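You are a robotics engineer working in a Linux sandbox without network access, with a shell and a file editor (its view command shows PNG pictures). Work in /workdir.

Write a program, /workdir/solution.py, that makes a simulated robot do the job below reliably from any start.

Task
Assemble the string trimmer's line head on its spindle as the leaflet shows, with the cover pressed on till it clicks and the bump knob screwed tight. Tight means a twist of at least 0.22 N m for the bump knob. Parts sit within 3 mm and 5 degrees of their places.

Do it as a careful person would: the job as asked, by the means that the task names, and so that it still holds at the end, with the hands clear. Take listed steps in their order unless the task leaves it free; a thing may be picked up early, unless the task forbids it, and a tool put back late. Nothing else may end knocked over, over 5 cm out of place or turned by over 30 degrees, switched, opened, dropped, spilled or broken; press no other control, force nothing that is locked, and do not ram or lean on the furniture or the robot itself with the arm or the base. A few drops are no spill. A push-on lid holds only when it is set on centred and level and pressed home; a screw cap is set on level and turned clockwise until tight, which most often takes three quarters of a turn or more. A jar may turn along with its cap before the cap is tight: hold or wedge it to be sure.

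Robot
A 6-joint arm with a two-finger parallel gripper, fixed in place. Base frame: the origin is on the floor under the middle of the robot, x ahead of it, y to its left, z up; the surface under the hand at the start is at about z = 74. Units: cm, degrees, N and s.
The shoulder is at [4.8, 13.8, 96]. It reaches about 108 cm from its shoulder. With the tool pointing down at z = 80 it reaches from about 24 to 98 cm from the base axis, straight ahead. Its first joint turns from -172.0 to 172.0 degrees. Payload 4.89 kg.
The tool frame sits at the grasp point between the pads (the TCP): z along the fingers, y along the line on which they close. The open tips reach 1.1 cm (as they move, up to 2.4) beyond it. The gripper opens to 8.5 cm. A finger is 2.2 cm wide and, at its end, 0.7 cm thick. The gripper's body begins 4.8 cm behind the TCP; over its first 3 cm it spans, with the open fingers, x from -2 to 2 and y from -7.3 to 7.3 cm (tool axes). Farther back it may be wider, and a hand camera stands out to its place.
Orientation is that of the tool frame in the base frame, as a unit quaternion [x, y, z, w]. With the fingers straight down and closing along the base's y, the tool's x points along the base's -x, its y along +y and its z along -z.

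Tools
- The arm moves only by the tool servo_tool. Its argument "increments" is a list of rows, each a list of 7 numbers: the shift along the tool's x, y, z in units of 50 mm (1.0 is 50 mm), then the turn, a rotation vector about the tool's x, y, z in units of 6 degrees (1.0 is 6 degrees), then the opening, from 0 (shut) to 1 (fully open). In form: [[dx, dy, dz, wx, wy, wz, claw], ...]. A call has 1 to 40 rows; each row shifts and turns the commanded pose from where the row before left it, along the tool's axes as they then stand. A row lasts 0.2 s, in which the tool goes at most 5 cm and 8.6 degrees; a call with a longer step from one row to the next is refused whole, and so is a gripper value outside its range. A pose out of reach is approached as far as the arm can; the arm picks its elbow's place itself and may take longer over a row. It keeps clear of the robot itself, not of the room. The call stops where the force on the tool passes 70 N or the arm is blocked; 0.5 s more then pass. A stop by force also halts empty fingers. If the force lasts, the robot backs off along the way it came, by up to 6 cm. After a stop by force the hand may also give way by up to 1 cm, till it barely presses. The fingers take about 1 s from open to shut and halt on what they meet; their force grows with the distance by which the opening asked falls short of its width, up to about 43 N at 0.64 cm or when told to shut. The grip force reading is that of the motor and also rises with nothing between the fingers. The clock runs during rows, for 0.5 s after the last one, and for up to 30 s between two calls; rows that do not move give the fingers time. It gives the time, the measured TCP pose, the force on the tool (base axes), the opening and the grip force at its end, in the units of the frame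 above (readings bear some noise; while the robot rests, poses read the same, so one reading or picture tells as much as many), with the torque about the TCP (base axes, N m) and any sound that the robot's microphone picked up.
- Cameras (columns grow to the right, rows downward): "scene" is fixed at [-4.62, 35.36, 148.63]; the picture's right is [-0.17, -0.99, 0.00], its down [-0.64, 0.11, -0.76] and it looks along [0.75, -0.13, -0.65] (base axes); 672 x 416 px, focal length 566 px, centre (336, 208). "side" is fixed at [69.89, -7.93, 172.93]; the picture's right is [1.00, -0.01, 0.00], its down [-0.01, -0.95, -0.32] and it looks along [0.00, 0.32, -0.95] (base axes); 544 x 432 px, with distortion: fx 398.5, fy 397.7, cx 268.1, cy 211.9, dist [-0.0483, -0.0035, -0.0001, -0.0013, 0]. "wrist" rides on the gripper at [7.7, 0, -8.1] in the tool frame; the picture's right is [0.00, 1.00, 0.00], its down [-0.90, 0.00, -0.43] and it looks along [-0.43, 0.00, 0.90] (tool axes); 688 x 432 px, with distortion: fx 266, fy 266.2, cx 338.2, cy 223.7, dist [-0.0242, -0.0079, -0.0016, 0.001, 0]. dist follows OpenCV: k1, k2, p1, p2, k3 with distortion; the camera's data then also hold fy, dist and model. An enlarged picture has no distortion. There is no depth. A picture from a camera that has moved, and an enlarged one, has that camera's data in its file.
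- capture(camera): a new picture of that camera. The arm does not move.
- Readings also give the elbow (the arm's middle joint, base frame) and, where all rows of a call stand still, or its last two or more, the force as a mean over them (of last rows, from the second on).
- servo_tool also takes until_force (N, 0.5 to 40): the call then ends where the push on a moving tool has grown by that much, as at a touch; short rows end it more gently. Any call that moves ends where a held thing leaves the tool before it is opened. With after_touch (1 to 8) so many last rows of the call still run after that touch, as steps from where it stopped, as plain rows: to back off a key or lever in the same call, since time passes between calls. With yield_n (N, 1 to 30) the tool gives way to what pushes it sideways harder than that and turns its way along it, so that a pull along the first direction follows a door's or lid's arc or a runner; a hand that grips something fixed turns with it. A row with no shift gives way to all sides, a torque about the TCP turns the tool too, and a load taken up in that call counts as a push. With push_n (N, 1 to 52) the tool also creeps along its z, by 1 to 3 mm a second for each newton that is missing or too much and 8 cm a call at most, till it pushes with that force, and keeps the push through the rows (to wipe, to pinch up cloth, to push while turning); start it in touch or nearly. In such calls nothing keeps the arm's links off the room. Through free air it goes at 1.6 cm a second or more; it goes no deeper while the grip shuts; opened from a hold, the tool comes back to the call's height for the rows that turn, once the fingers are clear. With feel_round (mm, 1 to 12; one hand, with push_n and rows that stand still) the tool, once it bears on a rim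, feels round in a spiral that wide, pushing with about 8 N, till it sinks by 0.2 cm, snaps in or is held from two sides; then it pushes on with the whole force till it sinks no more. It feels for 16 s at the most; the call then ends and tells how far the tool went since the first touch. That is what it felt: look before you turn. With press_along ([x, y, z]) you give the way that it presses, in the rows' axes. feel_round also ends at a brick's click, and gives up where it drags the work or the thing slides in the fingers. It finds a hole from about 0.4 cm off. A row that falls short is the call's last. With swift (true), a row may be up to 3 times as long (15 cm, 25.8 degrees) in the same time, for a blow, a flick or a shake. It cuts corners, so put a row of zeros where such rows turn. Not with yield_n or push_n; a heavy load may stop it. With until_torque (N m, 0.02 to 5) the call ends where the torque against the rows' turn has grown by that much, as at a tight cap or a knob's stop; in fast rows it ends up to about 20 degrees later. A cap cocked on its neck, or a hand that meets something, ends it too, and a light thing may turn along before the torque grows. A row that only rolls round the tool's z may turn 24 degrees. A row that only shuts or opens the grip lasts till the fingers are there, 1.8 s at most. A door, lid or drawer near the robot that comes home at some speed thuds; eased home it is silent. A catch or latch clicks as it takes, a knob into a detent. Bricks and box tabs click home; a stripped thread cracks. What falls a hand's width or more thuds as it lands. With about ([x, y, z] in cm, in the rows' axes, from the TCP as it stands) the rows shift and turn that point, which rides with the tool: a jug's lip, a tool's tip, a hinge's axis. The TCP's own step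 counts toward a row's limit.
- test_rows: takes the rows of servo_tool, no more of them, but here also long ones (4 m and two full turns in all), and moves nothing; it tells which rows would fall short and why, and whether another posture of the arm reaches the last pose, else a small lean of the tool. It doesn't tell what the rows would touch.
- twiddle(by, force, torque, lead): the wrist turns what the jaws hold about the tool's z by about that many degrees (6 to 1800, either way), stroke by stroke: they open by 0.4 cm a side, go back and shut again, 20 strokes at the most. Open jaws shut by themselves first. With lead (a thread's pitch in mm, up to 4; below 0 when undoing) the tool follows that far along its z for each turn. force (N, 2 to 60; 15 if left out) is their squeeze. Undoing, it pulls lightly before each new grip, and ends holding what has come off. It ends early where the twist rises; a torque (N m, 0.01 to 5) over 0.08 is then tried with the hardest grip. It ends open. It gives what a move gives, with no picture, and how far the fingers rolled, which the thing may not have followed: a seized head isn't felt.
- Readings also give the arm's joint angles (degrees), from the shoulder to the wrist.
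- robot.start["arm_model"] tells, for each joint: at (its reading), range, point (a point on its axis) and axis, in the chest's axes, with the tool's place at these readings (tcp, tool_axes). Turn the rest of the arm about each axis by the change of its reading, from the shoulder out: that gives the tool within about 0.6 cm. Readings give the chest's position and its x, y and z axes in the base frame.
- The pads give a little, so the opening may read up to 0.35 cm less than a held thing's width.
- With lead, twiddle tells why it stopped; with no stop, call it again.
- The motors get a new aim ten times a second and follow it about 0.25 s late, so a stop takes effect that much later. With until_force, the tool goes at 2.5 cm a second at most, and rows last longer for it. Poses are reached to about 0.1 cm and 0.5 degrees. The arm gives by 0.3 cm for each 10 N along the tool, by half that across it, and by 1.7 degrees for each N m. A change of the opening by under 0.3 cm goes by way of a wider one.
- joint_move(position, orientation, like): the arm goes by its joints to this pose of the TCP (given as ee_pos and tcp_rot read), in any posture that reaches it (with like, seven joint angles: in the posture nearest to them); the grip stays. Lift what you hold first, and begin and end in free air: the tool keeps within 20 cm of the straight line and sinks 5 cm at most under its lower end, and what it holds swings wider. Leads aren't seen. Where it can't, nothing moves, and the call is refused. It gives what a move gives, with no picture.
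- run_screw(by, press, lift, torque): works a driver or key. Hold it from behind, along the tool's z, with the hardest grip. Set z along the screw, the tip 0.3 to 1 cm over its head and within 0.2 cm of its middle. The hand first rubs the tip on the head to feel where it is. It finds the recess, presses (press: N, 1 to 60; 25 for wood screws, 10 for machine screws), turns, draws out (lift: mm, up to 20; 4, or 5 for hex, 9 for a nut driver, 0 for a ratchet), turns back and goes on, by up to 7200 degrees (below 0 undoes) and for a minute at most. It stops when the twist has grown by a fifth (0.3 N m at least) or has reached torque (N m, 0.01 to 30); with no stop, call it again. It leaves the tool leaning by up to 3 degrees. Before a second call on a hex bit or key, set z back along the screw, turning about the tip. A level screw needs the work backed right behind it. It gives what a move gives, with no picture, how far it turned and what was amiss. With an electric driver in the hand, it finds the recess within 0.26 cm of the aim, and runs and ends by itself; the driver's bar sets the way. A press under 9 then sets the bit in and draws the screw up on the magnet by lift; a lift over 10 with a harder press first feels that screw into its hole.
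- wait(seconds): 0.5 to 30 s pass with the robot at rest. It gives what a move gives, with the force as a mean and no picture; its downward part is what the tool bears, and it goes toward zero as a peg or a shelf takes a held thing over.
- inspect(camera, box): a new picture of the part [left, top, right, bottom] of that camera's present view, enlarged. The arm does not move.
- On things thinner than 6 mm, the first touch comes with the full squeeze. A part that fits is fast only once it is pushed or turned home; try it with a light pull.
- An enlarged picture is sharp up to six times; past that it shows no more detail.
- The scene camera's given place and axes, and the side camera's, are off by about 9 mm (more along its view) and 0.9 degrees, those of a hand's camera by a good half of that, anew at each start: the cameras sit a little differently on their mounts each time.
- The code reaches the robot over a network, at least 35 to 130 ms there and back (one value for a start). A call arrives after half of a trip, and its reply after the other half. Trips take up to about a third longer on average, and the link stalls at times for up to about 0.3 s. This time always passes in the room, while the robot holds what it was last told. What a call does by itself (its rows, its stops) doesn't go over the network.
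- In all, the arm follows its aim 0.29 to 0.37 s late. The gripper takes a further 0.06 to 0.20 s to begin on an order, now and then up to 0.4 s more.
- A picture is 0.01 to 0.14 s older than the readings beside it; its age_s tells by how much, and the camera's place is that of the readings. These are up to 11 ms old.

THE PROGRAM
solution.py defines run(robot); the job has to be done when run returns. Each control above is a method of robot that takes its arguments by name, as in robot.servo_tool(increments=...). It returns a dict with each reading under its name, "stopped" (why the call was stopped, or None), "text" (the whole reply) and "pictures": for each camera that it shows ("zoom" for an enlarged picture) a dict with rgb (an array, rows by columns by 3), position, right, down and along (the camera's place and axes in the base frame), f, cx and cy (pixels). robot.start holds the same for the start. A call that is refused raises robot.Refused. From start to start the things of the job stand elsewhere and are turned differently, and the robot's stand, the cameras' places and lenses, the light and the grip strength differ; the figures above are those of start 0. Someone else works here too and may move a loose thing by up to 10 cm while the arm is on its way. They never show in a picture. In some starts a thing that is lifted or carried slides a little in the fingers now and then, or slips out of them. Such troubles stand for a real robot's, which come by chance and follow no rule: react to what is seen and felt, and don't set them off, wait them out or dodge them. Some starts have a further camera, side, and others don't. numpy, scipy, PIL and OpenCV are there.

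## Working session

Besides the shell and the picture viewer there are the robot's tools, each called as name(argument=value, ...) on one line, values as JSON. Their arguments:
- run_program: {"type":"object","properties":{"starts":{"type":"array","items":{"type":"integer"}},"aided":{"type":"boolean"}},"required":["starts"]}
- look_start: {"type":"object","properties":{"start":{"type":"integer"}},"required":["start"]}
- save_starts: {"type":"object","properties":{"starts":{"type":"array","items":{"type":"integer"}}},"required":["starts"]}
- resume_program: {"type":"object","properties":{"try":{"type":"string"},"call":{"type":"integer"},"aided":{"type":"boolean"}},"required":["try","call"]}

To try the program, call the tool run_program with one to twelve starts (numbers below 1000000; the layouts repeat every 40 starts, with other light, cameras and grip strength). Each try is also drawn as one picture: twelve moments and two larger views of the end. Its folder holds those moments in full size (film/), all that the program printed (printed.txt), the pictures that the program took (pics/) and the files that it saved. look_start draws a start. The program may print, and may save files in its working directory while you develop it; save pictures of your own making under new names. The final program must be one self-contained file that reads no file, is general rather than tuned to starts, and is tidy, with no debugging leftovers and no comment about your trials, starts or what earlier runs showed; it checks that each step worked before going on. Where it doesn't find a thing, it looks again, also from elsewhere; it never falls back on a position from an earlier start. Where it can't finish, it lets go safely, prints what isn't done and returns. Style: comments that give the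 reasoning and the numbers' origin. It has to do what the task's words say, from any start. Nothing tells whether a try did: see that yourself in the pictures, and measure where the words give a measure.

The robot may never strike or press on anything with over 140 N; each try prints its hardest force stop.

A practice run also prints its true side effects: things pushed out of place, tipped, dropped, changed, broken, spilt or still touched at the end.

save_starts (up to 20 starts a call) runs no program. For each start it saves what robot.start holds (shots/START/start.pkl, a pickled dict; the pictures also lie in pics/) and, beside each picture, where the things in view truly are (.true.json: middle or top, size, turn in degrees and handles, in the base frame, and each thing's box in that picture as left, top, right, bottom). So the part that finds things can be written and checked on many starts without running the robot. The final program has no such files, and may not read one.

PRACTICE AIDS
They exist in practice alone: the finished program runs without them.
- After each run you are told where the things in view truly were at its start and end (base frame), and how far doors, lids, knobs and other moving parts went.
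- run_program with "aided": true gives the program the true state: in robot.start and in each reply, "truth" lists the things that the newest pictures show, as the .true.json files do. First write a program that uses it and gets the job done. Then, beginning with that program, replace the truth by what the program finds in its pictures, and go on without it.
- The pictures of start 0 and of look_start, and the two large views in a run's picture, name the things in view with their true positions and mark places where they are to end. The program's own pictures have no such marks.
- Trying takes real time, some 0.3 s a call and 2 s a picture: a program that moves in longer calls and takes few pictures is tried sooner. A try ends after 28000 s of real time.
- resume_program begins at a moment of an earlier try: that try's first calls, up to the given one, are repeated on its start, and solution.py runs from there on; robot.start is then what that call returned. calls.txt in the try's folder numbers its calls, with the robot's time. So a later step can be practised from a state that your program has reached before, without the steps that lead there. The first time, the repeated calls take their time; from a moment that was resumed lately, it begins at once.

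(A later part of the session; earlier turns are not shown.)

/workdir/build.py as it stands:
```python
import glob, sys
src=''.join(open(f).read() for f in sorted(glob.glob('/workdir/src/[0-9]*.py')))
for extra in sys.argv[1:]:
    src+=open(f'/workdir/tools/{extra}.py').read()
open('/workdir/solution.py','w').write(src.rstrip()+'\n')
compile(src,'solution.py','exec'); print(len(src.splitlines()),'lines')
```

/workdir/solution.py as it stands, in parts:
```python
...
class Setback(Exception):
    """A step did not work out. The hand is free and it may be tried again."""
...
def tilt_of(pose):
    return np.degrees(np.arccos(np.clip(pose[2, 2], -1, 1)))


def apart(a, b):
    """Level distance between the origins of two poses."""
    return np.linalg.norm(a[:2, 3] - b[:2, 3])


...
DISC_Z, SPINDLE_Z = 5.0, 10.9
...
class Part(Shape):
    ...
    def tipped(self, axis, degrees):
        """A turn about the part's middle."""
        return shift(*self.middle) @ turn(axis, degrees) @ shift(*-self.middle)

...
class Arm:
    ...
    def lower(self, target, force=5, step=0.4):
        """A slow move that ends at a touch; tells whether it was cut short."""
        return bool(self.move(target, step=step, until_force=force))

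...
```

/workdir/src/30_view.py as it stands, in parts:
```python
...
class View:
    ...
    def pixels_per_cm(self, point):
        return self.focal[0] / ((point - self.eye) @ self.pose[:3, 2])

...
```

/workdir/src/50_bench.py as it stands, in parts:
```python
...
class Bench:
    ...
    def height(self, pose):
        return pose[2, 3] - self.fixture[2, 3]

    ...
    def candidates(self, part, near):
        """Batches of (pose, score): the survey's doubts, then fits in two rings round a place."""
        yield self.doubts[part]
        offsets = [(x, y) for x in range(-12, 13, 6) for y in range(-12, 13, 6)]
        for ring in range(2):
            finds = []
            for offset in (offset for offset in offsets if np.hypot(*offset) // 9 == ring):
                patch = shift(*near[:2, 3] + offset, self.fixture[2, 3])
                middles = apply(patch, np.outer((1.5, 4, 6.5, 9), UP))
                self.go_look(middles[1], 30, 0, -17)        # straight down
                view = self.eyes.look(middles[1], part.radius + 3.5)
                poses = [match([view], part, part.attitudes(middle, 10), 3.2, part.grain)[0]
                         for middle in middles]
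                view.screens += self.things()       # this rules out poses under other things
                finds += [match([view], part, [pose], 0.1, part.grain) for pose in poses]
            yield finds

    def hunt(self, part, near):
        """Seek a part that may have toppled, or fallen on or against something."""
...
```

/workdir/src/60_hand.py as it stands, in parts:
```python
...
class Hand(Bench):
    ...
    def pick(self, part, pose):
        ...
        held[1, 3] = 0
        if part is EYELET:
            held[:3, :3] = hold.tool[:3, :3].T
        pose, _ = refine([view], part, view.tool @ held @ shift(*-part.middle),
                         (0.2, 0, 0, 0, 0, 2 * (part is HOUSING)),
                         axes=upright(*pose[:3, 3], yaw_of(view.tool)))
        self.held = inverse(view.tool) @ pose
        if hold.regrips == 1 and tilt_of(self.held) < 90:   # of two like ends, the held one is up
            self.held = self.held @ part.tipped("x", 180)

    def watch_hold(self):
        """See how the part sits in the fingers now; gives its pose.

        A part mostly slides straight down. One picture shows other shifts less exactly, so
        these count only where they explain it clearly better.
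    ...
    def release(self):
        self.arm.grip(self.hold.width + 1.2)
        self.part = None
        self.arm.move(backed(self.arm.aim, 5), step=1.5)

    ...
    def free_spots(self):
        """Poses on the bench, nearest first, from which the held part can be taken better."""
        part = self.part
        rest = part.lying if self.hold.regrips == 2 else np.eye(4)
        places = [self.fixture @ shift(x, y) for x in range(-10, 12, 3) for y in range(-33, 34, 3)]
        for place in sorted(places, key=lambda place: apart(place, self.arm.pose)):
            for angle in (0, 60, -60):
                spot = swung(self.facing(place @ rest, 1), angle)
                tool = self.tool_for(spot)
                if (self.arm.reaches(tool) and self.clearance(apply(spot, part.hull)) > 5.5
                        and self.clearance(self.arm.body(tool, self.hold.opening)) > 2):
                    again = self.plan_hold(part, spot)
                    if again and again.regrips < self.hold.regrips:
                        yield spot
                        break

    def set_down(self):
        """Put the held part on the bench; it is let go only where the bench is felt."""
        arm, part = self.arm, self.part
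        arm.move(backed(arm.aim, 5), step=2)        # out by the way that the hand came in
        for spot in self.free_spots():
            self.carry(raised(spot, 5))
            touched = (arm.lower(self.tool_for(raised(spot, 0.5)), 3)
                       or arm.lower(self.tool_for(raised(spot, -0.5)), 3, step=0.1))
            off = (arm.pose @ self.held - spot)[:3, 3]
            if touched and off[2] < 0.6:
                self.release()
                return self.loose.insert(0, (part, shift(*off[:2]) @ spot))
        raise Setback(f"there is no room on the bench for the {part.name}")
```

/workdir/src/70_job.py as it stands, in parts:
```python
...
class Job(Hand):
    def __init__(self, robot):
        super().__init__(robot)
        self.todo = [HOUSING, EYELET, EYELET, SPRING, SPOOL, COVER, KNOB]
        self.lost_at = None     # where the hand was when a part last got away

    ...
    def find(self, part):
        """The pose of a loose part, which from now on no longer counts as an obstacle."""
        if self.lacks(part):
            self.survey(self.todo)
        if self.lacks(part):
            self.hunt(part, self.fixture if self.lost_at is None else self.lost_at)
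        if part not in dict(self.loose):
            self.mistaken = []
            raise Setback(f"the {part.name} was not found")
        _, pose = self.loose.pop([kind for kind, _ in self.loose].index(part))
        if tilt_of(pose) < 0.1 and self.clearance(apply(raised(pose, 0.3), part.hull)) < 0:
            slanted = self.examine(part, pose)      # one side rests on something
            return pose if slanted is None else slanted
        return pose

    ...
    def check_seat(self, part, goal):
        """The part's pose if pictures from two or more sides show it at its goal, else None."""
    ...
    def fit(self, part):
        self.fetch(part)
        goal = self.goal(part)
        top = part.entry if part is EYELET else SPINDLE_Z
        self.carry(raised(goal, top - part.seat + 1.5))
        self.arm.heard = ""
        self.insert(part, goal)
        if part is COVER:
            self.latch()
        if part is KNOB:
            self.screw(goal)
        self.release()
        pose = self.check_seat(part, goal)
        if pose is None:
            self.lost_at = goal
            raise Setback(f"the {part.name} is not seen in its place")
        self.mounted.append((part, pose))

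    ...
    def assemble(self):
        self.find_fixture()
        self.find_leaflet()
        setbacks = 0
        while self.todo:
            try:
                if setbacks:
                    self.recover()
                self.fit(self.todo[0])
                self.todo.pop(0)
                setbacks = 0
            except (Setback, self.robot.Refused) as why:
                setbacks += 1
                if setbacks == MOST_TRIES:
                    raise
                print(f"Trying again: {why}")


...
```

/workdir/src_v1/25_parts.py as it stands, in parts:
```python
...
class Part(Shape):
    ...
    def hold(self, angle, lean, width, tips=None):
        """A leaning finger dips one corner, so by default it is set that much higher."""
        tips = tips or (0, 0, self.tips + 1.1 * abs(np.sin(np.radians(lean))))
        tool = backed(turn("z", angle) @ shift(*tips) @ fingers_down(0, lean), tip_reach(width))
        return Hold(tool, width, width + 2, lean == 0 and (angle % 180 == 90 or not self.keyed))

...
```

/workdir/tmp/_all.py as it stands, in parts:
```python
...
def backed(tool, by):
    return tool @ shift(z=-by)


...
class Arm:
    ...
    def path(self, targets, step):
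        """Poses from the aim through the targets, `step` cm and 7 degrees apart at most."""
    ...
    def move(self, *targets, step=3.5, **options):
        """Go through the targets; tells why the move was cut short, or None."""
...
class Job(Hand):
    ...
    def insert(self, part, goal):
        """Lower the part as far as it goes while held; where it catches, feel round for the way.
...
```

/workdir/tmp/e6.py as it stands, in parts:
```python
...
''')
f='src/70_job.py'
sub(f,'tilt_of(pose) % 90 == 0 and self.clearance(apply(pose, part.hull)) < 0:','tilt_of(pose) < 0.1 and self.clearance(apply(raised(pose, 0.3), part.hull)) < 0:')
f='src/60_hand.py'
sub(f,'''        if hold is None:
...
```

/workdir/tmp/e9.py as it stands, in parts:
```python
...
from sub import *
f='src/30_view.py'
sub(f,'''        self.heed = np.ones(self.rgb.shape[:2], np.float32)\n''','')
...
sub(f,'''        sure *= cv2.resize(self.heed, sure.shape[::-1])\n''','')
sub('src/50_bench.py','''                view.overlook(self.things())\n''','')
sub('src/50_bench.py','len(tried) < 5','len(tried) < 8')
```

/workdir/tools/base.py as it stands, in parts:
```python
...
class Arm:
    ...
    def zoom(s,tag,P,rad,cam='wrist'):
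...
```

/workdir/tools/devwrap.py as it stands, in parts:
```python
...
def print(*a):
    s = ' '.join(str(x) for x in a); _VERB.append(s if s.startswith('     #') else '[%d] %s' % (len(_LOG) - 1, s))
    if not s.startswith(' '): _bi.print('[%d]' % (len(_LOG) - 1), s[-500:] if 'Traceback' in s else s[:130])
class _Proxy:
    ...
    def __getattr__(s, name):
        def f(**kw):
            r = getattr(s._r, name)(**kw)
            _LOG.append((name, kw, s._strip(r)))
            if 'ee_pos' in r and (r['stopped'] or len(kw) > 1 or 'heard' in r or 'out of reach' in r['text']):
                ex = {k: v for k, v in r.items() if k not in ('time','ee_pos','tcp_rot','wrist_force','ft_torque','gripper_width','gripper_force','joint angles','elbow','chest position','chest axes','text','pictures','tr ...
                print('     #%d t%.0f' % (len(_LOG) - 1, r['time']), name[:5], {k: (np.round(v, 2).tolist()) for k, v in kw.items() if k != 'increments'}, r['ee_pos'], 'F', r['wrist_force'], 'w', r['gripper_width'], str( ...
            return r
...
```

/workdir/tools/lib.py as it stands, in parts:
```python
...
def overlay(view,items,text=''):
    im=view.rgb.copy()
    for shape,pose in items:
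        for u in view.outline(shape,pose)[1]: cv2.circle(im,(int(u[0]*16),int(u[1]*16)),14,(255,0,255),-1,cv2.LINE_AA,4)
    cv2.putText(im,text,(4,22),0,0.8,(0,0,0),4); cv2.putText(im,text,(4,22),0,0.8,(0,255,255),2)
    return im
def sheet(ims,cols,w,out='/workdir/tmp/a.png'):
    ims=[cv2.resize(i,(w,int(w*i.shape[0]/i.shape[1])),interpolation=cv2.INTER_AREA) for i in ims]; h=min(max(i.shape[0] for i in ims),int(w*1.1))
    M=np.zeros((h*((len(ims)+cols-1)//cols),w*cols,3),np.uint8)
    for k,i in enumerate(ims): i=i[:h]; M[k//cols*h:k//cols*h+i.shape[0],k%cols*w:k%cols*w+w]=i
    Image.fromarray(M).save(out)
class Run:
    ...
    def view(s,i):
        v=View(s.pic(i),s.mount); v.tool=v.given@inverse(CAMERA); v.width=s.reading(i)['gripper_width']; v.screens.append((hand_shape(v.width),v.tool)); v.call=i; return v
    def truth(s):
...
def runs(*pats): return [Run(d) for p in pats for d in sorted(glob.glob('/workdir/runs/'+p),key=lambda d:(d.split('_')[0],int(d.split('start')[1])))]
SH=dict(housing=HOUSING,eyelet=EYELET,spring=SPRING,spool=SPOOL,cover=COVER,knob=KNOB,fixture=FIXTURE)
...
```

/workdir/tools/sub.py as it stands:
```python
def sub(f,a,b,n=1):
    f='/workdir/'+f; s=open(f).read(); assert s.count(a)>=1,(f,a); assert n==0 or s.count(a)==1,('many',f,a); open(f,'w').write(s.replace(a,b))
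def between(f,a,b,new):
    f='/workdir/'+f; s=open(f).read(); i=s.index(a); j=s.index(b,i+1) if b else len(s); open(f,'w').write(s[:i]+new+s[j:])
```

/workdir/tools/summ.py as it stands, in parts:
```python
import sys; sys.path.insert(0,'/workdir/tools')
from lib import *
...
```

View /workdir/runs/032_start84/film.png

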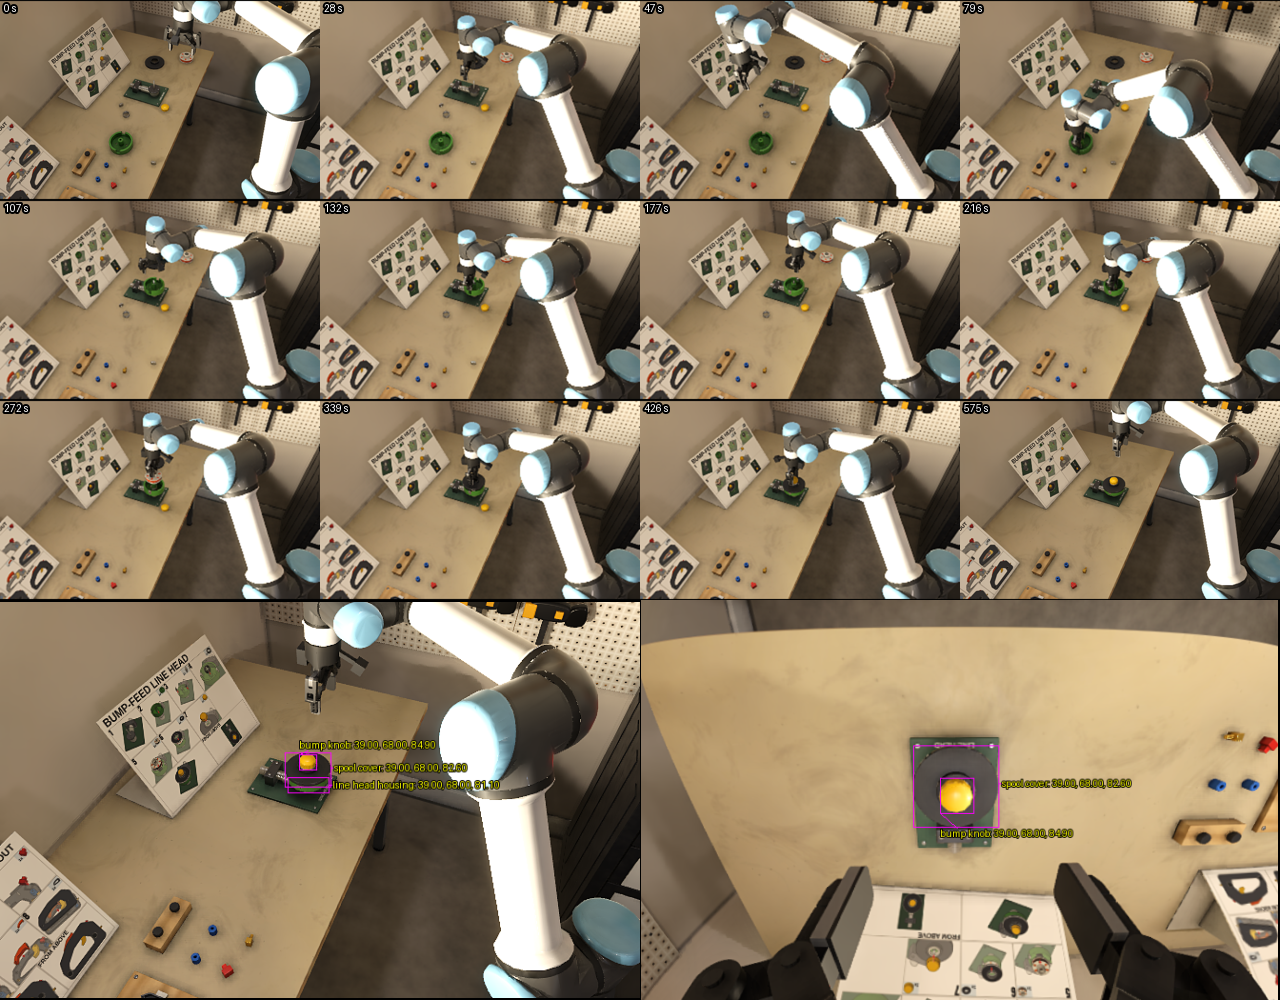

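```bash
cd /workdir && python - <<'EOF'
import sys; sys.path.insert(0,'/workdir/tools')
from lib import *
from sub import *
r=Run('032_start83')
for i in range(84,92):
    n,k,rep=r.log[i]
    if 'ee_pos' in rep: print(i,n,rep['time'],rep['ee_pos'],rep['gripper_width'],rep['gripper_force'],rep['stopped'])
sub('src/60_hand.py','''        arm.move(backed(arm.aim, 5), step=2)        # out by the way that the hand came in
        for spot in self.free_spots():
''','''        for spot in self.free_spots():
            arm.move(backed(arm.aim, 5), step=2)        # out by the way that the hand came in
''')
EOF
ls tmp/*.png | head -30; ls pics | head; grep -l zoom -r runs/00*/calls.txt | head -3; ls runs/001*/pics | head -40
```

```text
84 servo_tool 141.0 [39.15, 54.34, 77.4] 4.21 0.0 None
86 servo_tool 142.6 [39.14, 54.33, 77.4] 2.2 24.0 None
88 servo_tool 144.2 [39.08, 53.52, 82.38] 0.0 19.8 None
89 servo_tool 145.4 [39.09, 53.52, 82.37] 0.0 19.0 stopped in row 1: the held thing left the tool; the commanded pose is now the measured one
90 servo_tool 146.9 [39.04, 52.93, 86.29] 0.0 19.3 None
91 servo_tool 153.8 [7.92, 68.91, 106.26] 8.51 0.1 None
tmp/a.png
tmp/b.png
tmp/c.png
000_scene.json
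000_scene.png
000_side.json
000_side.png
000_wrist.json
000_wrist.png
001_zoom.json
001_zoom.png
002_zoom.json
002_zoom.png
003_zoom.json
003_zoom.png
004_zoom.json
004_zoom.png
005_zoom.json
005_zoom.png
006_zoom.json
006_zoom.png
007_zoom.json
007_zoom.png
008_zoom.json
008_zoom.png
009_zoom.json
009_zoom.png
010_zoom.json
010_zoom.png
011_zoom.json
011_zoom.png
012_zoom.json
012_zoom.png
013_zoom.json
013_zoom.png
014_zoom.json
014_zoom.png
015_zoom.json
015_zoom.png
016_zoom.json
016_zoom.png
017_zoom.json
017_zoom.png
```

```bash
cd /workdir && python - <<'EOF'
import sys; sys.path.insert(0,'/workdir/tools')
from lib import *
fs=sorted(glob.glob('/workdir/runs/001*/pics/*zoom.png'))[:12]
sheet([np.array(Image.open(f).convert('RGB')) for f in fs],4,400)
EOF
```

```text
(no output)
```

View /workdir/tmp/a.png

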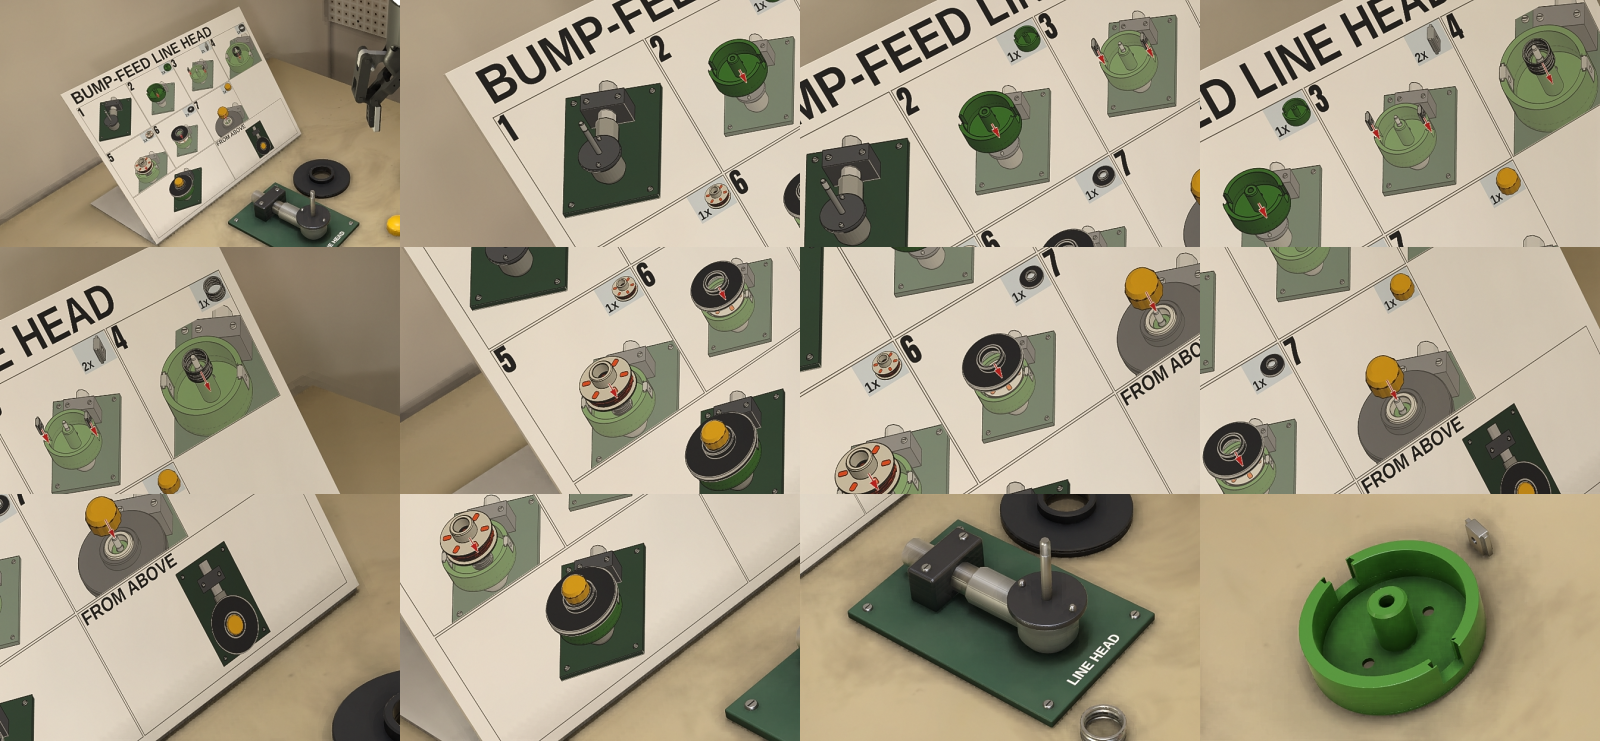

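```bash
cd /workdir && python - <<'EOF'
import sys; sys.path.insert(0,'/workdir/tools')
from lib import *
for r in runs('032*'):
    T=[rep for n,k,rep in r.log if n=='twiddle']
    print(r.name,[ (t['fingers rolled'],str(t['stopped'])[:25]) for t in T][-2:],sum(t['fingers rolled'] for t in T))
print(T[-1]['text'])
EOF
python build.py devwrap
```

```text
032_start80 [(600.0, 'None'), (271.0, 'the twist at the wrist ro')] 2071.0
032_start81 [(600.0, 'None'), (251.0, 'the twist at the wrist ro')] 2051.0
032_start82 [(600.0, 'None'), (268.0, 'the twist at the wrist ro')] 2068.0
032_start83 [(600.0, 'None'), (252.0, 'the twist at the wrist ro')] 2052.0
032_start84 [(600.0, 'None'), (252.0, 'the twist at the wrist ro')] 2052.0
032_start85 [(600.0, 'None'), (264.0, 'the twist at the wrist ro')] 2064.0
032_start86 [(600.0, 'None'), (252.0, 'the twist at the wrist ro')] 2052.0
032_start87 [(600.0, 'None'), (251.0, 'the twist at the wrist ro')] 2051.0
032_start88 [(600.0, 'None'), (251.0, 'the twist at the wrist ro')] 2051.0
032_start89 [(600.0, 'None'), (261.0, 'the twist at the wrist ro')] 2061.0
time: 504.7
ee_pos: [61.54, 34.63, 86.49]
tcp_rot: [-0.063, 0.998, -0.001, -0.003]
wrist_force: [0.2, -0.2, 0.9]
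mean force: [0.06, 0.0, 0.29]
ft_torque: [0.01, 0.0, 0.02]
gripper_width: 6.18
gripper_force: 0.1
joint angles: [20.2, 30.6, 0.0, 93.1, 123.4, 90.0, 13.0]
elbow: [26.14, 8.35, 132.69]
chest position: [-0.0, 0.02, 96.01]
chest axes: [[1.0, 0.0, 0.0], [0.0, 1.0, 0.0], [0.0, 0.0, 1.0]]
fingers rolled: 261.0
strokes: 4
stopped: the twist at the wrist rose to the torque asked for
1493 lines
```

run_program(starts=[90,91,92,93,94,95,96,97,98,99])

```text
start 90: the program ran to its end; ended at 516 s after 201 calls; force stops 0; side effects: none; picture: runs/033_start90/film.png
truly, at the start (base frame, cm): line head housing middle [4.8, 72.9, 76.1], turned 61.0 degrees; line eyelet middle [31.1, 80.8, 75.0], turned -176.0 degrees; line eyelet middle [1.5, 59.3, 75.0], turned 86.0 degrees; feed spring middle [10.1, 59.1, 74.7], turned -104.0 degrees; wound line spool middle [50.7, 51.7, 76.0], turned -135.0 degrees; spool cover middle [54.8, 75.2, 75.0], turned 106.0 degrees; bump knob middle [18.1, 63.5, 75.1], turned -94.0 degrees
truly, at the end (base frame, cm): line head housing middle [29.0, 63.0, 81.1], turned 0.0 degrees; line eyelet middle [34.0, 63.0, 81.2], turned -179.0 degrees; line eyelet middle [24.0, 63.1, 81.2], turned 0.0 degrees; wound line spool middle [29.0, 63.0, 81.8], turned -135.0 degrees; spool cover middle [29.0, 63.0, 82.6], turned 106.0 degrees; bump knob middle [29.0, 63.0, 84.9], turned -44.0 degrees; leaflet middle [28.6, 95.5, 87.3], turned -3.0 degrees
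[200] The line head is assembled, with the cover latched and the knob tight.
[201] cpu 25.0 calls 202 time 516.4

start 91: the program ran to its end; ended at 541 s after 206 calls; force stops 0; side effects: none; picture: runs/033_start91/film.png
truly, at the start (base frame, cm): line head housing middle [11.4, 66.0, 76.1], turned 125.0 degrees; line eyelet middle [-11.0, 46.3, 75.0], turned -61.0 degrees; line eyelet middle [21.8, 51.4, 75.0], turned -39.0 degrees; feed spring middle [-6.9, 53.4, 74.7], turned -15.0 degrees; wound line spool middle [53.7, 49.6, 76.0], turned -111.0 degrees; spool cover middle [60.1, 69.1, 75.0], turned 3.0 degrees; bump knob middle [41.7, 44.5, 75.1], turned 129.0 degrees
truly, at the end (base frame, cm): line head housing middle [29.0, 58.0, 81.1], turned 180.0 degrees; line eyelet middle [33.9, 58.0, 81.2], turned 1.0 degrees; wound line spool middle [29.0, 57.9, 81.8], turned -110.0 degrees; spool cover middle [29.0, 58.0, 82.6], turned 3.0 degrees; bump knob middle [29.0, 58.0, 84.9], turned 106.0 degrees; leaflet middle [18.0, 85.4, 87.3], turned 0.0 degrees
[205] The line head is assembled, with the cover latched and the knob tight.
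[206] cpu 25.4 calls 207 time 541.2

start 92: the program ran to its end; ended at 566 s after 228 calls; force stops 0; side effects: none; picture: runs/033_start92/film.png
truly, at the start (base frame, cm): line head housing middle [46.5, 59.7, 76.1], turned 90.0 degrees; line eyelet middle [69.7, 49.8, 75.0], turned 165.0 degrees; line eyelet middle [52.6, 48.7, 75.0], turned 170.0 degrees; feed spring middle [63.1, 49.2, 74.7], turned 30.0 degrees; wound line spool middle [101.5, 20.5, 76.0], turned -112.0 degrees; spool cover middle [89.1, 36.5, 75.0], turned 77.0 degrees; bump knob middle [79.4, 24.0, 75.1], turned -31.0 degrees; throttle cable guide middle [35.8, 66.1, 74.9], turned -40.0 degrees; stop switch middle [31.2, 72.6, 74.9], turned -75.0 degrees
truly, at the end (base frame, cm): line head housing middle [72.2, 38.2, 81.1], turned 135.0 degrees; line eyelet middle [75.7, 34.7, 81.2], turned 135.0 degrees; line eyelet middle [68.6, 41.8, 81.2], turned 135.0 degrees; feed spring middle [72.1, 38.2, 80.1], turned 30.0 degrees; wound line spool middle [72.1, 38.2, 81.8], turned -112.0 degrees; spool cover middle [72.2, 38.2, 82.6], turned 77.0 degrees; bump knob middle [72.1, 38.2, 84.9], turned -63.0 degrees
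[227] The line head is assembled, with the cover latched and the knob tight.
[228] cpu 34.4 calls 229 time 565.7

start 93: the program ran to its end; ended at 511 s after 203 calls; force stops 0; side effects: none; picture: runs/033_start93/film.png
truly, at the start (base frame, cm): line head housing middle [65.2, 49.5, 76.1], turned -156.0 degrees; line eyelet middle [52.7, 57.3, 75.0], turned -88.0 degrees; line eyelet middle [40.8, 53.7, 75.0], turned -99.0 degrees; feed spring middle [57.0, 26.9, 74.7], turned 48.0 degrees; wound line spool middle [93.6, 14.6, 76.0], turned 165.0 degrees; spool cover middle [84.8, 28.1, 75.0], turned 179.0 degrees; bump knob middle [49.4, 36.7, 75.1], turned -9.0 degrees
truly, at the end (base frame, cm): line head housing middle [68.6, 34.7, 81.1], turned 135.0 degrees; line eyelet middle [72.2, 31.2, 81.2], turned -45.0 degrees; line eyelet middle [65.1, 38.2, 81.2], turned -45.0 degrees; feed spring middle [68.6, 34.7, 80.1], turned 49.0 degrees; wound line spool middle [68.6, 34.7, 81.8], turned 162.0 degrees; spool cover middle [68.6, 34.7, 82.6], turned 180.0 degrees; bump knob middle [68.6, 34.7, 84.9], turned -40.0 degrees; leaflet middle [95.3, 49.8, 87.3], turned -48.0 degrees
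[202] The line head is assembled, with the cover latched and the knob tight.
[203] cpu 22.8 calls 204 time 510.6

start 94: the program ran to its end; ended at 563 s after 216 calls; force stops 0; side effects: none; picture: runs/033_start94/film.png
truly, at the start (base frame, cm): line head housing middle [60.3, 4.6, 76.1], turned 105.0 degrees; line eyelet middle [64.9, 14.2, 75.0], turned -31.0 degrees; line eyelet middle [51.7, -14.6, 75.0], turned -35.0 degrees; feed spring middle [49.3, -1.9, 74.7], turned 22.0 degrees; wound line spool middle [58.1, -43.2, 76.0], turned 28.0 degrees; spool cover middle [64.0, -25.3, 75.0], turned 33.0 degrees; bump knob middle [83.4, -38.0, 75.1], turned 8.0 degrees; leaflet middle [87.0, -11.0, 87.3], turned -88.0 degrees
truly, at the end (base frame, cm): line head housing middle [58.0, -9.0, 81.1], turned 91.0 degrees; line eyelet middle [57.9, -4.0, 81.2], turned -89.0 degrees; line eyelet middle [58.1, -14.0, 81.2], turned -89.0 degrees; feed spring middle [58.0, -9.0, 80.1], turned 20.0 degrees; wound line spool middle [58.1, -9.0, 81.8], turned 28.0 degrees; spool cover middle [58.0, -9.0, 82.6], turned 33.0 degrees; bump knob middle [58.0, -9.0, 84.9], turned -81.0 degrees; leaflet middle [87.0, -11.0, 87.3], turned -88.0 degrees
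[108] examine eyelet [-6.3 -5.7  1. ] t0 -> [-6.3 -5.7  0.9] t0 [0.7, 0.73, 0.96, 0.77, 0.79, 0.77]
[215] The line head is assembled, with the cover latched and the knob tight.
[216] cpu 44.6 calls 217 time 562.8

start 95: the program ran to its end; ended at 654 s after 276 calls; force stops 0; side effects: none; picture: runs/033_start95/film.png
truly, at the start (base frame, cm): line head housing middle [12.1, 68.9, 76.1], turned 1.0 degrees; line eyelet middle [24.3, 61.5, 75.0], turned -14.0 degrees; line eyelet middle [5.7, 83.8, 75.0], turned -40.0 degrees; feed spring middle [31.1, 55.7, 74.7], turned -20.0 degrees; wound line spool middle [73.2, 54.0, 76.0], turned 23.0 degrees; spool cover middle [60.8, 71.1, 75.0], turned 37.0 degrees; bump knob middle [44.1, 75.8, 75.1], turned 162.0 degrees
truly, at the end (base frame, cm): line head housing middle [34.0, 63.0, 81.1], turned 0.0 degrees; line eyelet middle [39.0, 63.1, 81.2], turned -180.0 degrees; line eyelet middle [29.0, 63.0, 81.2], turned 1.0 degrees; feed spring middle [34.0, 63.1, 80.1], turned -19.0 degrees; wound line spool middle [34.0, 63.0, 81.8], turned 23.0 degrees; spool cover middle [34.0, 63.0, 82.6], turned 37.0 degrees; bump knob middle [34.0, 63.0, 84.9], turned -168.0 degrees; leaflet middle [39.1, 95.0, 87.3], turned 9.0 degrees
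truly, parts that move: left bar clamp sliding jaw slides from 200 (shut) to -100 (open) mm: -0 at the start, -0 to -0 on the way, -0 at the end
[45] Trying again: the housing is not where it was seen
[275] The line head is assembled, with the cover latched and the knob tight.
[276] cpu 50.0 calls 277 time 653.6

start 96: the program ran to its end; ended at 550 s after 224 calls; force stops 0; side effects: none; picture: runs/033_start96/film.png
truly, at the start (base frame, cm): line head housing middle [58.3, 36.7, 76.1], turned -95.0 degrees; line eyelet middle [43.7, 37.0, 75.0], turned 163.0 degrees; line eyelet middle [48.1, 55.7, 75.0], turned 167.0 degrees; feed spring middle [86.6, 25.5, 74.7], turned -91.0 degrees; wound line spool middle [91.6, 5.4, 76.0], turned 173.0 degrees; spool cover middle [100.8, 19.2, 75.0], turned 142.0 degrees; bump knob middle [69.5, 21.8, 75.1], turned 143.0 degrees; throttle cable guide middle [35.8, 59.0, 74.9], turned -40.0 degrees; vibration damper middle [41.0, 65.8, 74.9], turned -45.0 degrees
truly, at the end (base frame, cm): line head housing middle [72.1, 31.1, 81.1], turned -44.0 degrees; line eyelet middle [75.7, 27.6, 81.2], turned 136.0 degrees; line eyelet middle [68.6, 34.5, 81.2], turned 136.0 degrees; feed spring middle [72.1, 31.1, 80.1], turned -91.0 degrees; wound line spool middle [72.1, 31.0, 81.8], turned 173.0 degrees; spool cover middle [72.1, 31.1, 82.6], turned 142.0 degrees; bump knob middle [72.1, 31.1, 84.9], turned 79.0 degrees
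[223] The line head is assembled, with the cover latched and the knob tight.
[224] cpu 33.3 calls 225 time 549.7

start 97: the program ran to its end; ended at 549 s after 215 calls; force stops 0; side effects: none; picture: runs/033_start97/film.png
truly, at the start (base frame, cm): line head housing middle [62.7, 46.4, 76.1], turned 45.0 degrees; line eyelet middle [53.4, 52.5, 75.0], turned 121.0 degrees; line eyelet middle [31.9, 52.0, 75.0], turned 144.0 degrees; feed spring middle [69.8, 54.8, 74.7], turned 73.0 degrees; wound line spool middle [80.2, 17.4, 76.0], turned -126.0 degrees; spool cover middle [87.9, 30.7, 75.0], turned 176.0 degrees; bump knob middle [92.8, -1.6, 75.1], turned -28.0 degrees; right bar clamp release button middle [83.1, -50.1, 98.3], slid to -0.0 (shut 0.0, open 0.5); left bar clamp release button middle [97.1, -36.1, 98.5], slid to -0.0 (shut 0.0, open 0.5)
truly, at the end (base frame, cm): line head housing middle [68.6, 34.7, 81.1], turned 135.0 degrees; line eyelet middle [65.1, 38.2, 81.2], turned 135.0 degrees; feed spring middle [68.6, 34.7, 80.1], turned 73.0 degrees; wound line spool middle [68.6, 34.7, 81.8], turned -126.0 degrees; spool cover middle [68.6, 34.7, 82.6], turned 176.0 degrees; bump knob middle [68.6, 34.7, 84.9], turned -50.0 degrees; leaflet middle [89.8, 58.9, 87.3], turned -50.0 degrees
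truly, parts that move: right bar clamp release button slides from 0 (shut) to 5 (open) mm: -0 at the start, -0 to -0 on the way, -0 at the end; left bar clamp release button slides from 0 (shut) to 5 (open) mm: -0 at the start, -0 to -0 on the way, -0 at the end; left bar clamp sliding jaw slides from 200 (shut) to -100 (open) mm: -0 at the start, -0 to -0 on the way, -0 at the end
[129] Trying again: the spool is not where it was seen
[214] The line head is assembled, with the cover latched and the knob tight.
[215] cpu 35.5 calls 216 time 548.9

start 98: the program ran to its end; ended at 583 s after 267 calls; force stops 0; side effects: none; picture: runs/033_start98/film.png
truly, at the start (base frame, cm): line head housing middle [9.5, 71.4, 76.1], turned 76.0 degrees; line eyelet middle [-0.1, 71.4, 75.0], turned 58.0 degrees; line eyelet middle [34.7, 53.7, 75.0], turned -6.0 degrees; feed spring middle [39.7, 58.8, 74.7], turned 56.0 degrees; wound line spool middle [69.2, 66.1, 76.0], turned 99.0 degrees; spool cover middle [47.1, 75.8, 75.0], turned -8.0 degrees; bump knob middle [60.8, 76.1, 75.1], turned -10.0 degrees
truly, at the end (base frame, cm): line head housing middle [29.0, 68.0, 81.1], turned 0.0 degrees; line eyelet middle [24.0, 68.1, 81.2], turned -1.0 degrees; line eyelet middle [34.0, 68.0, 81.2], turned 0.0 degrees; feed spring middle [29.0, 68.1, 80.1], turned 55.0 degrees; wound line spool middle [29.0, 68.1, 81.8], turned 102.0 degrees; spool cover middle [29.0, 68.0, 82.6], turned -8.0 degrees; bump knob middle [29.0, 68.0, 84.9], turned -39.0 degrees
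truly, parts that move: left bar clamp release button slides from 0 (shut) to 5 (open) mm: -0 at the start, -0 to -0 on the way, -0 at the end; left bar clamp sliding jaw slides from 200 (shut) to -100 (open) mm: -0 at the start, -0 to -0 on the way, -0 at the end
[231] Trying again: a move was cut short (stopped in row 16: the held thing left the tool; the commanded pose is now the measured one)
[266] The line head is assembled, with the cover latched and the knob tight.
[267] cpu 39.4 calls 268 time 583.1

start 99: the program ran to its end; ended at 561 s after 262 calls; force stops 0; side effects: none; picture: runs/033_start99/film.png
truly, at the start (base frame, cm): line head housing middle [0.7, 77.0, 76.1], turned -16.0 degrees; line eyelet middle [-2.8, 65.7, 75.0], turned -94.0 degrees; line eyelet middle [2.6, 59.4, 75.0], turned 140.0 degrees; feed spring middle [32.9, 64.4, 74.7], turned -140.0 degrees; wound line spool middle [45.3, 60.7, 76.0], turned -15.0 degrees; spool cover middle [50.3, 85.7, 75.0], turned -134.0 degrees; bump knob middle [28.5, 57.5, 75.1], turned -139.0 degrees; throttle cable guide middle [-21.4, 62.1, 74.9], turned 5.0 degrees; stop switch middle [-29.2, 63.4, 74.9], turned -30.0 degrees; vibration damper middle [-22.5, 70.5, 74.9], turned 0.0 degrees; vibration damper middle [-29.5, 70.5, 74.9], turned 0.0 degrees; handle thumb screw middle [-21.8, 80.0, 76.3], turned 0.0 degrees; handle thumb screw middle [-28.2, 80.0, 76.3], turned 0.0 degrees
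truly, at the end (base frame, cm): line head housing middle [24.0, 68.0, 81.1], turned 0.0 degrees; line eyelet middle [28.9, 68.0, 81.2], turned 180.0 degrees; line eyelet middle [19.0, 68.1, 81.2], turned 179.0 degrees; feed spring middle [24.0, 68.0, 80.1], turned 132.0 degrees; wound line spool middle [23.9, 68.0, 81.8], turned -16.0 degrees; spool cover middle [24.0, 68.0, 82.6], turned -135.0 degrees; bump knob middle [24.0, 68.0, 84.9], turned -171.0 degrees; leaflet middle [10.8, 99.2, 87.3], turned 1.0 degrees
[52] Trying again: the housing is not where it was seen
[261] The line head is assembled, with the cover latched and the knob tight.
[262] cpu 44.1 calls 263 time 561.2
```

```bash
cd /workdir && cat > tmp/e10.py <<'EOF'
import sys; sys.path.insert(0,'/workdir/tools')
from sub import *
f='src/60_hand.py'
sub(f,'again.regrips < self.hold.regrips:','again.regrips < max(1, self.hold.regrips):')
sub(f,'''            self.held = self.held @ part.tipped("x", 180)
''','''            self.held = self.held @ part.tipped("x", 180)
        # On the head it may be latched or on its thread, so a light pull comes first.
        if self.height(pose) > DISC_Z - 1 and arm.lower(backed(arm.aim, 2), 8, step=0.2):
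            self.release()
            raise Setback(f"the {part.name} is stuck on the head")
''')
f='src/50_bench.py'
sub(f,'''        """Batches of (pose, score): the survey's doubts, then fits in two rings round a place."""
        yield self.doubts[part]
''','''        """Batches of (pose, score): the survey's doubts, and fits in two rings round a place."""
        yield [doubt for doubt in self.doubts[part] if apart(doubt[0], near) < 20]
''')
sub(f,'''            yield finds
''','''            yield finds
        yield [doubt for doubt in self.doubts[part] if apart(doubt[0], near) >= 20]
''')
sub('src/30_view.py','self.focal[0] / ((point - self.eye) @ self.pose[:3, 2])','self.focal[0] / max(1, (point - self.eye) @ self.pose[:3, 2])')
f='src/70_job.py'
sub(f,'self.lost_at = None     # where the hand was when a part last got away','self.last_place = None      # where the part in work was last known to be')
sub(f,'self.fixture if self.lost_at is None else self.lost_at','self.last_place')
sub(f,'''.index(part))
''','''.index(part))
        self.last_place = pose
''')
sub(f,'''        pose = self.check_seat(part, goal)
        if pose is None:
            self.lost_at = goal
''','''        self.last_place = goal
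        pose = self.check_seat(part, goal)
        if pose is None:
''')
sub(f,'self.lost_at','self.last_place')
sub(f,'''        setbacks = 0
        while''','''        self.last_place, setbacks = self.fixture, 0
        while''')
EOF
python tmp/e10.py; python build.py; awk 'length>100{print FILENAME": "FNR": "length}' src/*.py; python -m pyflakes solution.py 2>&1 | head; grep -c "until_force': 4" runs/0[1-3]*/verbose.txt | grep -v ":0"; python - <<'EOF'
import sys; sys.path.insert(0,'/workdir/tools')
from lib import *
R={}
for r in runs('032*','033*'):
    for e,f in zip(r.ev,r.ev[1:]):
        if e['kind']=='match' and f['kind']=='refine':
            w=[x for x in e['where'] if x in('find_fixture','calibrate','leaflet_pose','identify','confirm')]
            if w and tilt_of(e['pose'])<45: R.setdefault((w[-1],e['shape']),[]).append((round(float(e['score']),2),round(float(f['score']),2)))
for k,v in R.items():
    v=sorted(v); print(k,len(v),[x for x in v if x[0]<0.45][-3:],'|',[x for x in v if x[0]>=0.45][:4],min(x[1] for x in v if x[0]>=0.45))
EOF
```

```text
1402 lines
src/40_arm.py: 50: 102
src/50_bench.py: 134: 103
src/70_job.py: 45: 101
python3.13: No module named pyflakes
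('find_fixture', 'fixture') 20 [] | [(0.61, 0.74), (0.61, 0.81), (0.63, 0.63), (0.63, 0.92)] 0.63
('calibrate', 'fixture') 120 [(0.39, 0.74)] | [(0.46, 0.98), (0.49, 0.95), (0.5, 0.99), (0.57, 0.99)] 0.7
('leaflet_pose', 'shape') 20 [] | [(0.8, 0.93), (0.85, 0.91), (0.86, 0.89), (0.88, 0.88)] 0.88
('identify', 'cover') 57 [(0.09, 0.14), (0.09, 0.21), (0.11, 0.24)] | [(0.76, 0.76), (0.76, 0.88), (0.78, 0.83), (0.78, 0.88)] 0.76
('identify', 'housing') 22 [] | [(0.72, 0.97), (0.74, 0.97), (0.74, 0.98), (0.75, 0.91)] 0.86
('identify', 'spool') 48 [(0.1, 0.13), (0.11, 0.09), (0.11, 0.1)] | [(0.85, 0.85), (0.86, 0.97), (0.87, 0.93), (0.88, 0.88)] 0.77
('identify', 'spring') 73 [(0.22, 0.26), (0.23, 0.26), (0.24, 0.25)] | [(0.6, 0.56), (0.61, 0.58), (0.73, 0.81), (0.75, 0.77)] 0.56
('identify', 'eyelet') 70 [(0.34, 0.28), (0.36, 0.37), (0.4, 0.28)] | [(0.47, 0.15), (0.47, 0.38), (0.47, 0.5), (0.51, 0.59)] 0.15
('identify', 'knob') 28 [] | [(0.76, 0.77), (0.77, 0.75), (0.77, 0.78), (0.79, 0.64)] 0.64
('confirm', 'housing') 63 [(0.05, 0.08), (0.05, 0.13)] | [(0.75, 0.92), (0.76, 0.92), (0.76, 0.93), (0.76, 0.94)] 0.89
('confirm', 'eyelet') 135 [] | [(0.56, 0.93), (0.56, 0.96), (0.57, 0.97), (0.57, 0.98)] 0.73
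('confirm', 'spring') 63 [] | [(0.68, 0.95), (0.72, 0.96), (0.73, 0.97), (0.74, 0.97)] 0.89
('confirm', 'spool') 77 [(0.07, 0.15)] | [(0.78, 0.83), (0.79, 0.8), (0.79, 0.85), (0.8, 0.8)] 0.72
('confirm', 'cover') 81 [] | [(0.61, 0.69), (0.61, 0.72), (0.63, 0.66), (0.64, 0.68)] 0.62
('confirm', 'knob') 66 [] | [(0.66, 0.77), (0.66, 0.81), (0.68, 0.74), (0.7, 0.71)] 0.66
```

```bash
cd /workdir && grep -c "last_place" src/70_job.py && python - <<'EOF'
import sys; sys.path.insert(0,'/workdir/tools')
from lib import *
ims=[]
for r in runs('032*','033*'):
    for e,f in zip(r.ev,r.ev[1:]):
        if e['kind']=='match' and f['kind']=='refine' and 'identify' in e['where'] and tilt_of(e['pose'])<45:
            if e['shape']=='eyelet' and 0.35<e['score']<0.56 or e['shape']=='spring' and 0.4<e['score']<0.7:
                v=r.view(e['calls'][0]); ims.append((e['score'],overlay(v,[(SH[e['shape']],f['pose'])],'%s #%d %.2f %.2f'%(r.name[9:],e['calls'][0],e['score'],f['score']))))
print(len(ims)); sheet([i for s,i in sorted(ims,key=lambda x:x[0])[:16]],4,340)
EOF
```

```text
6
12
```

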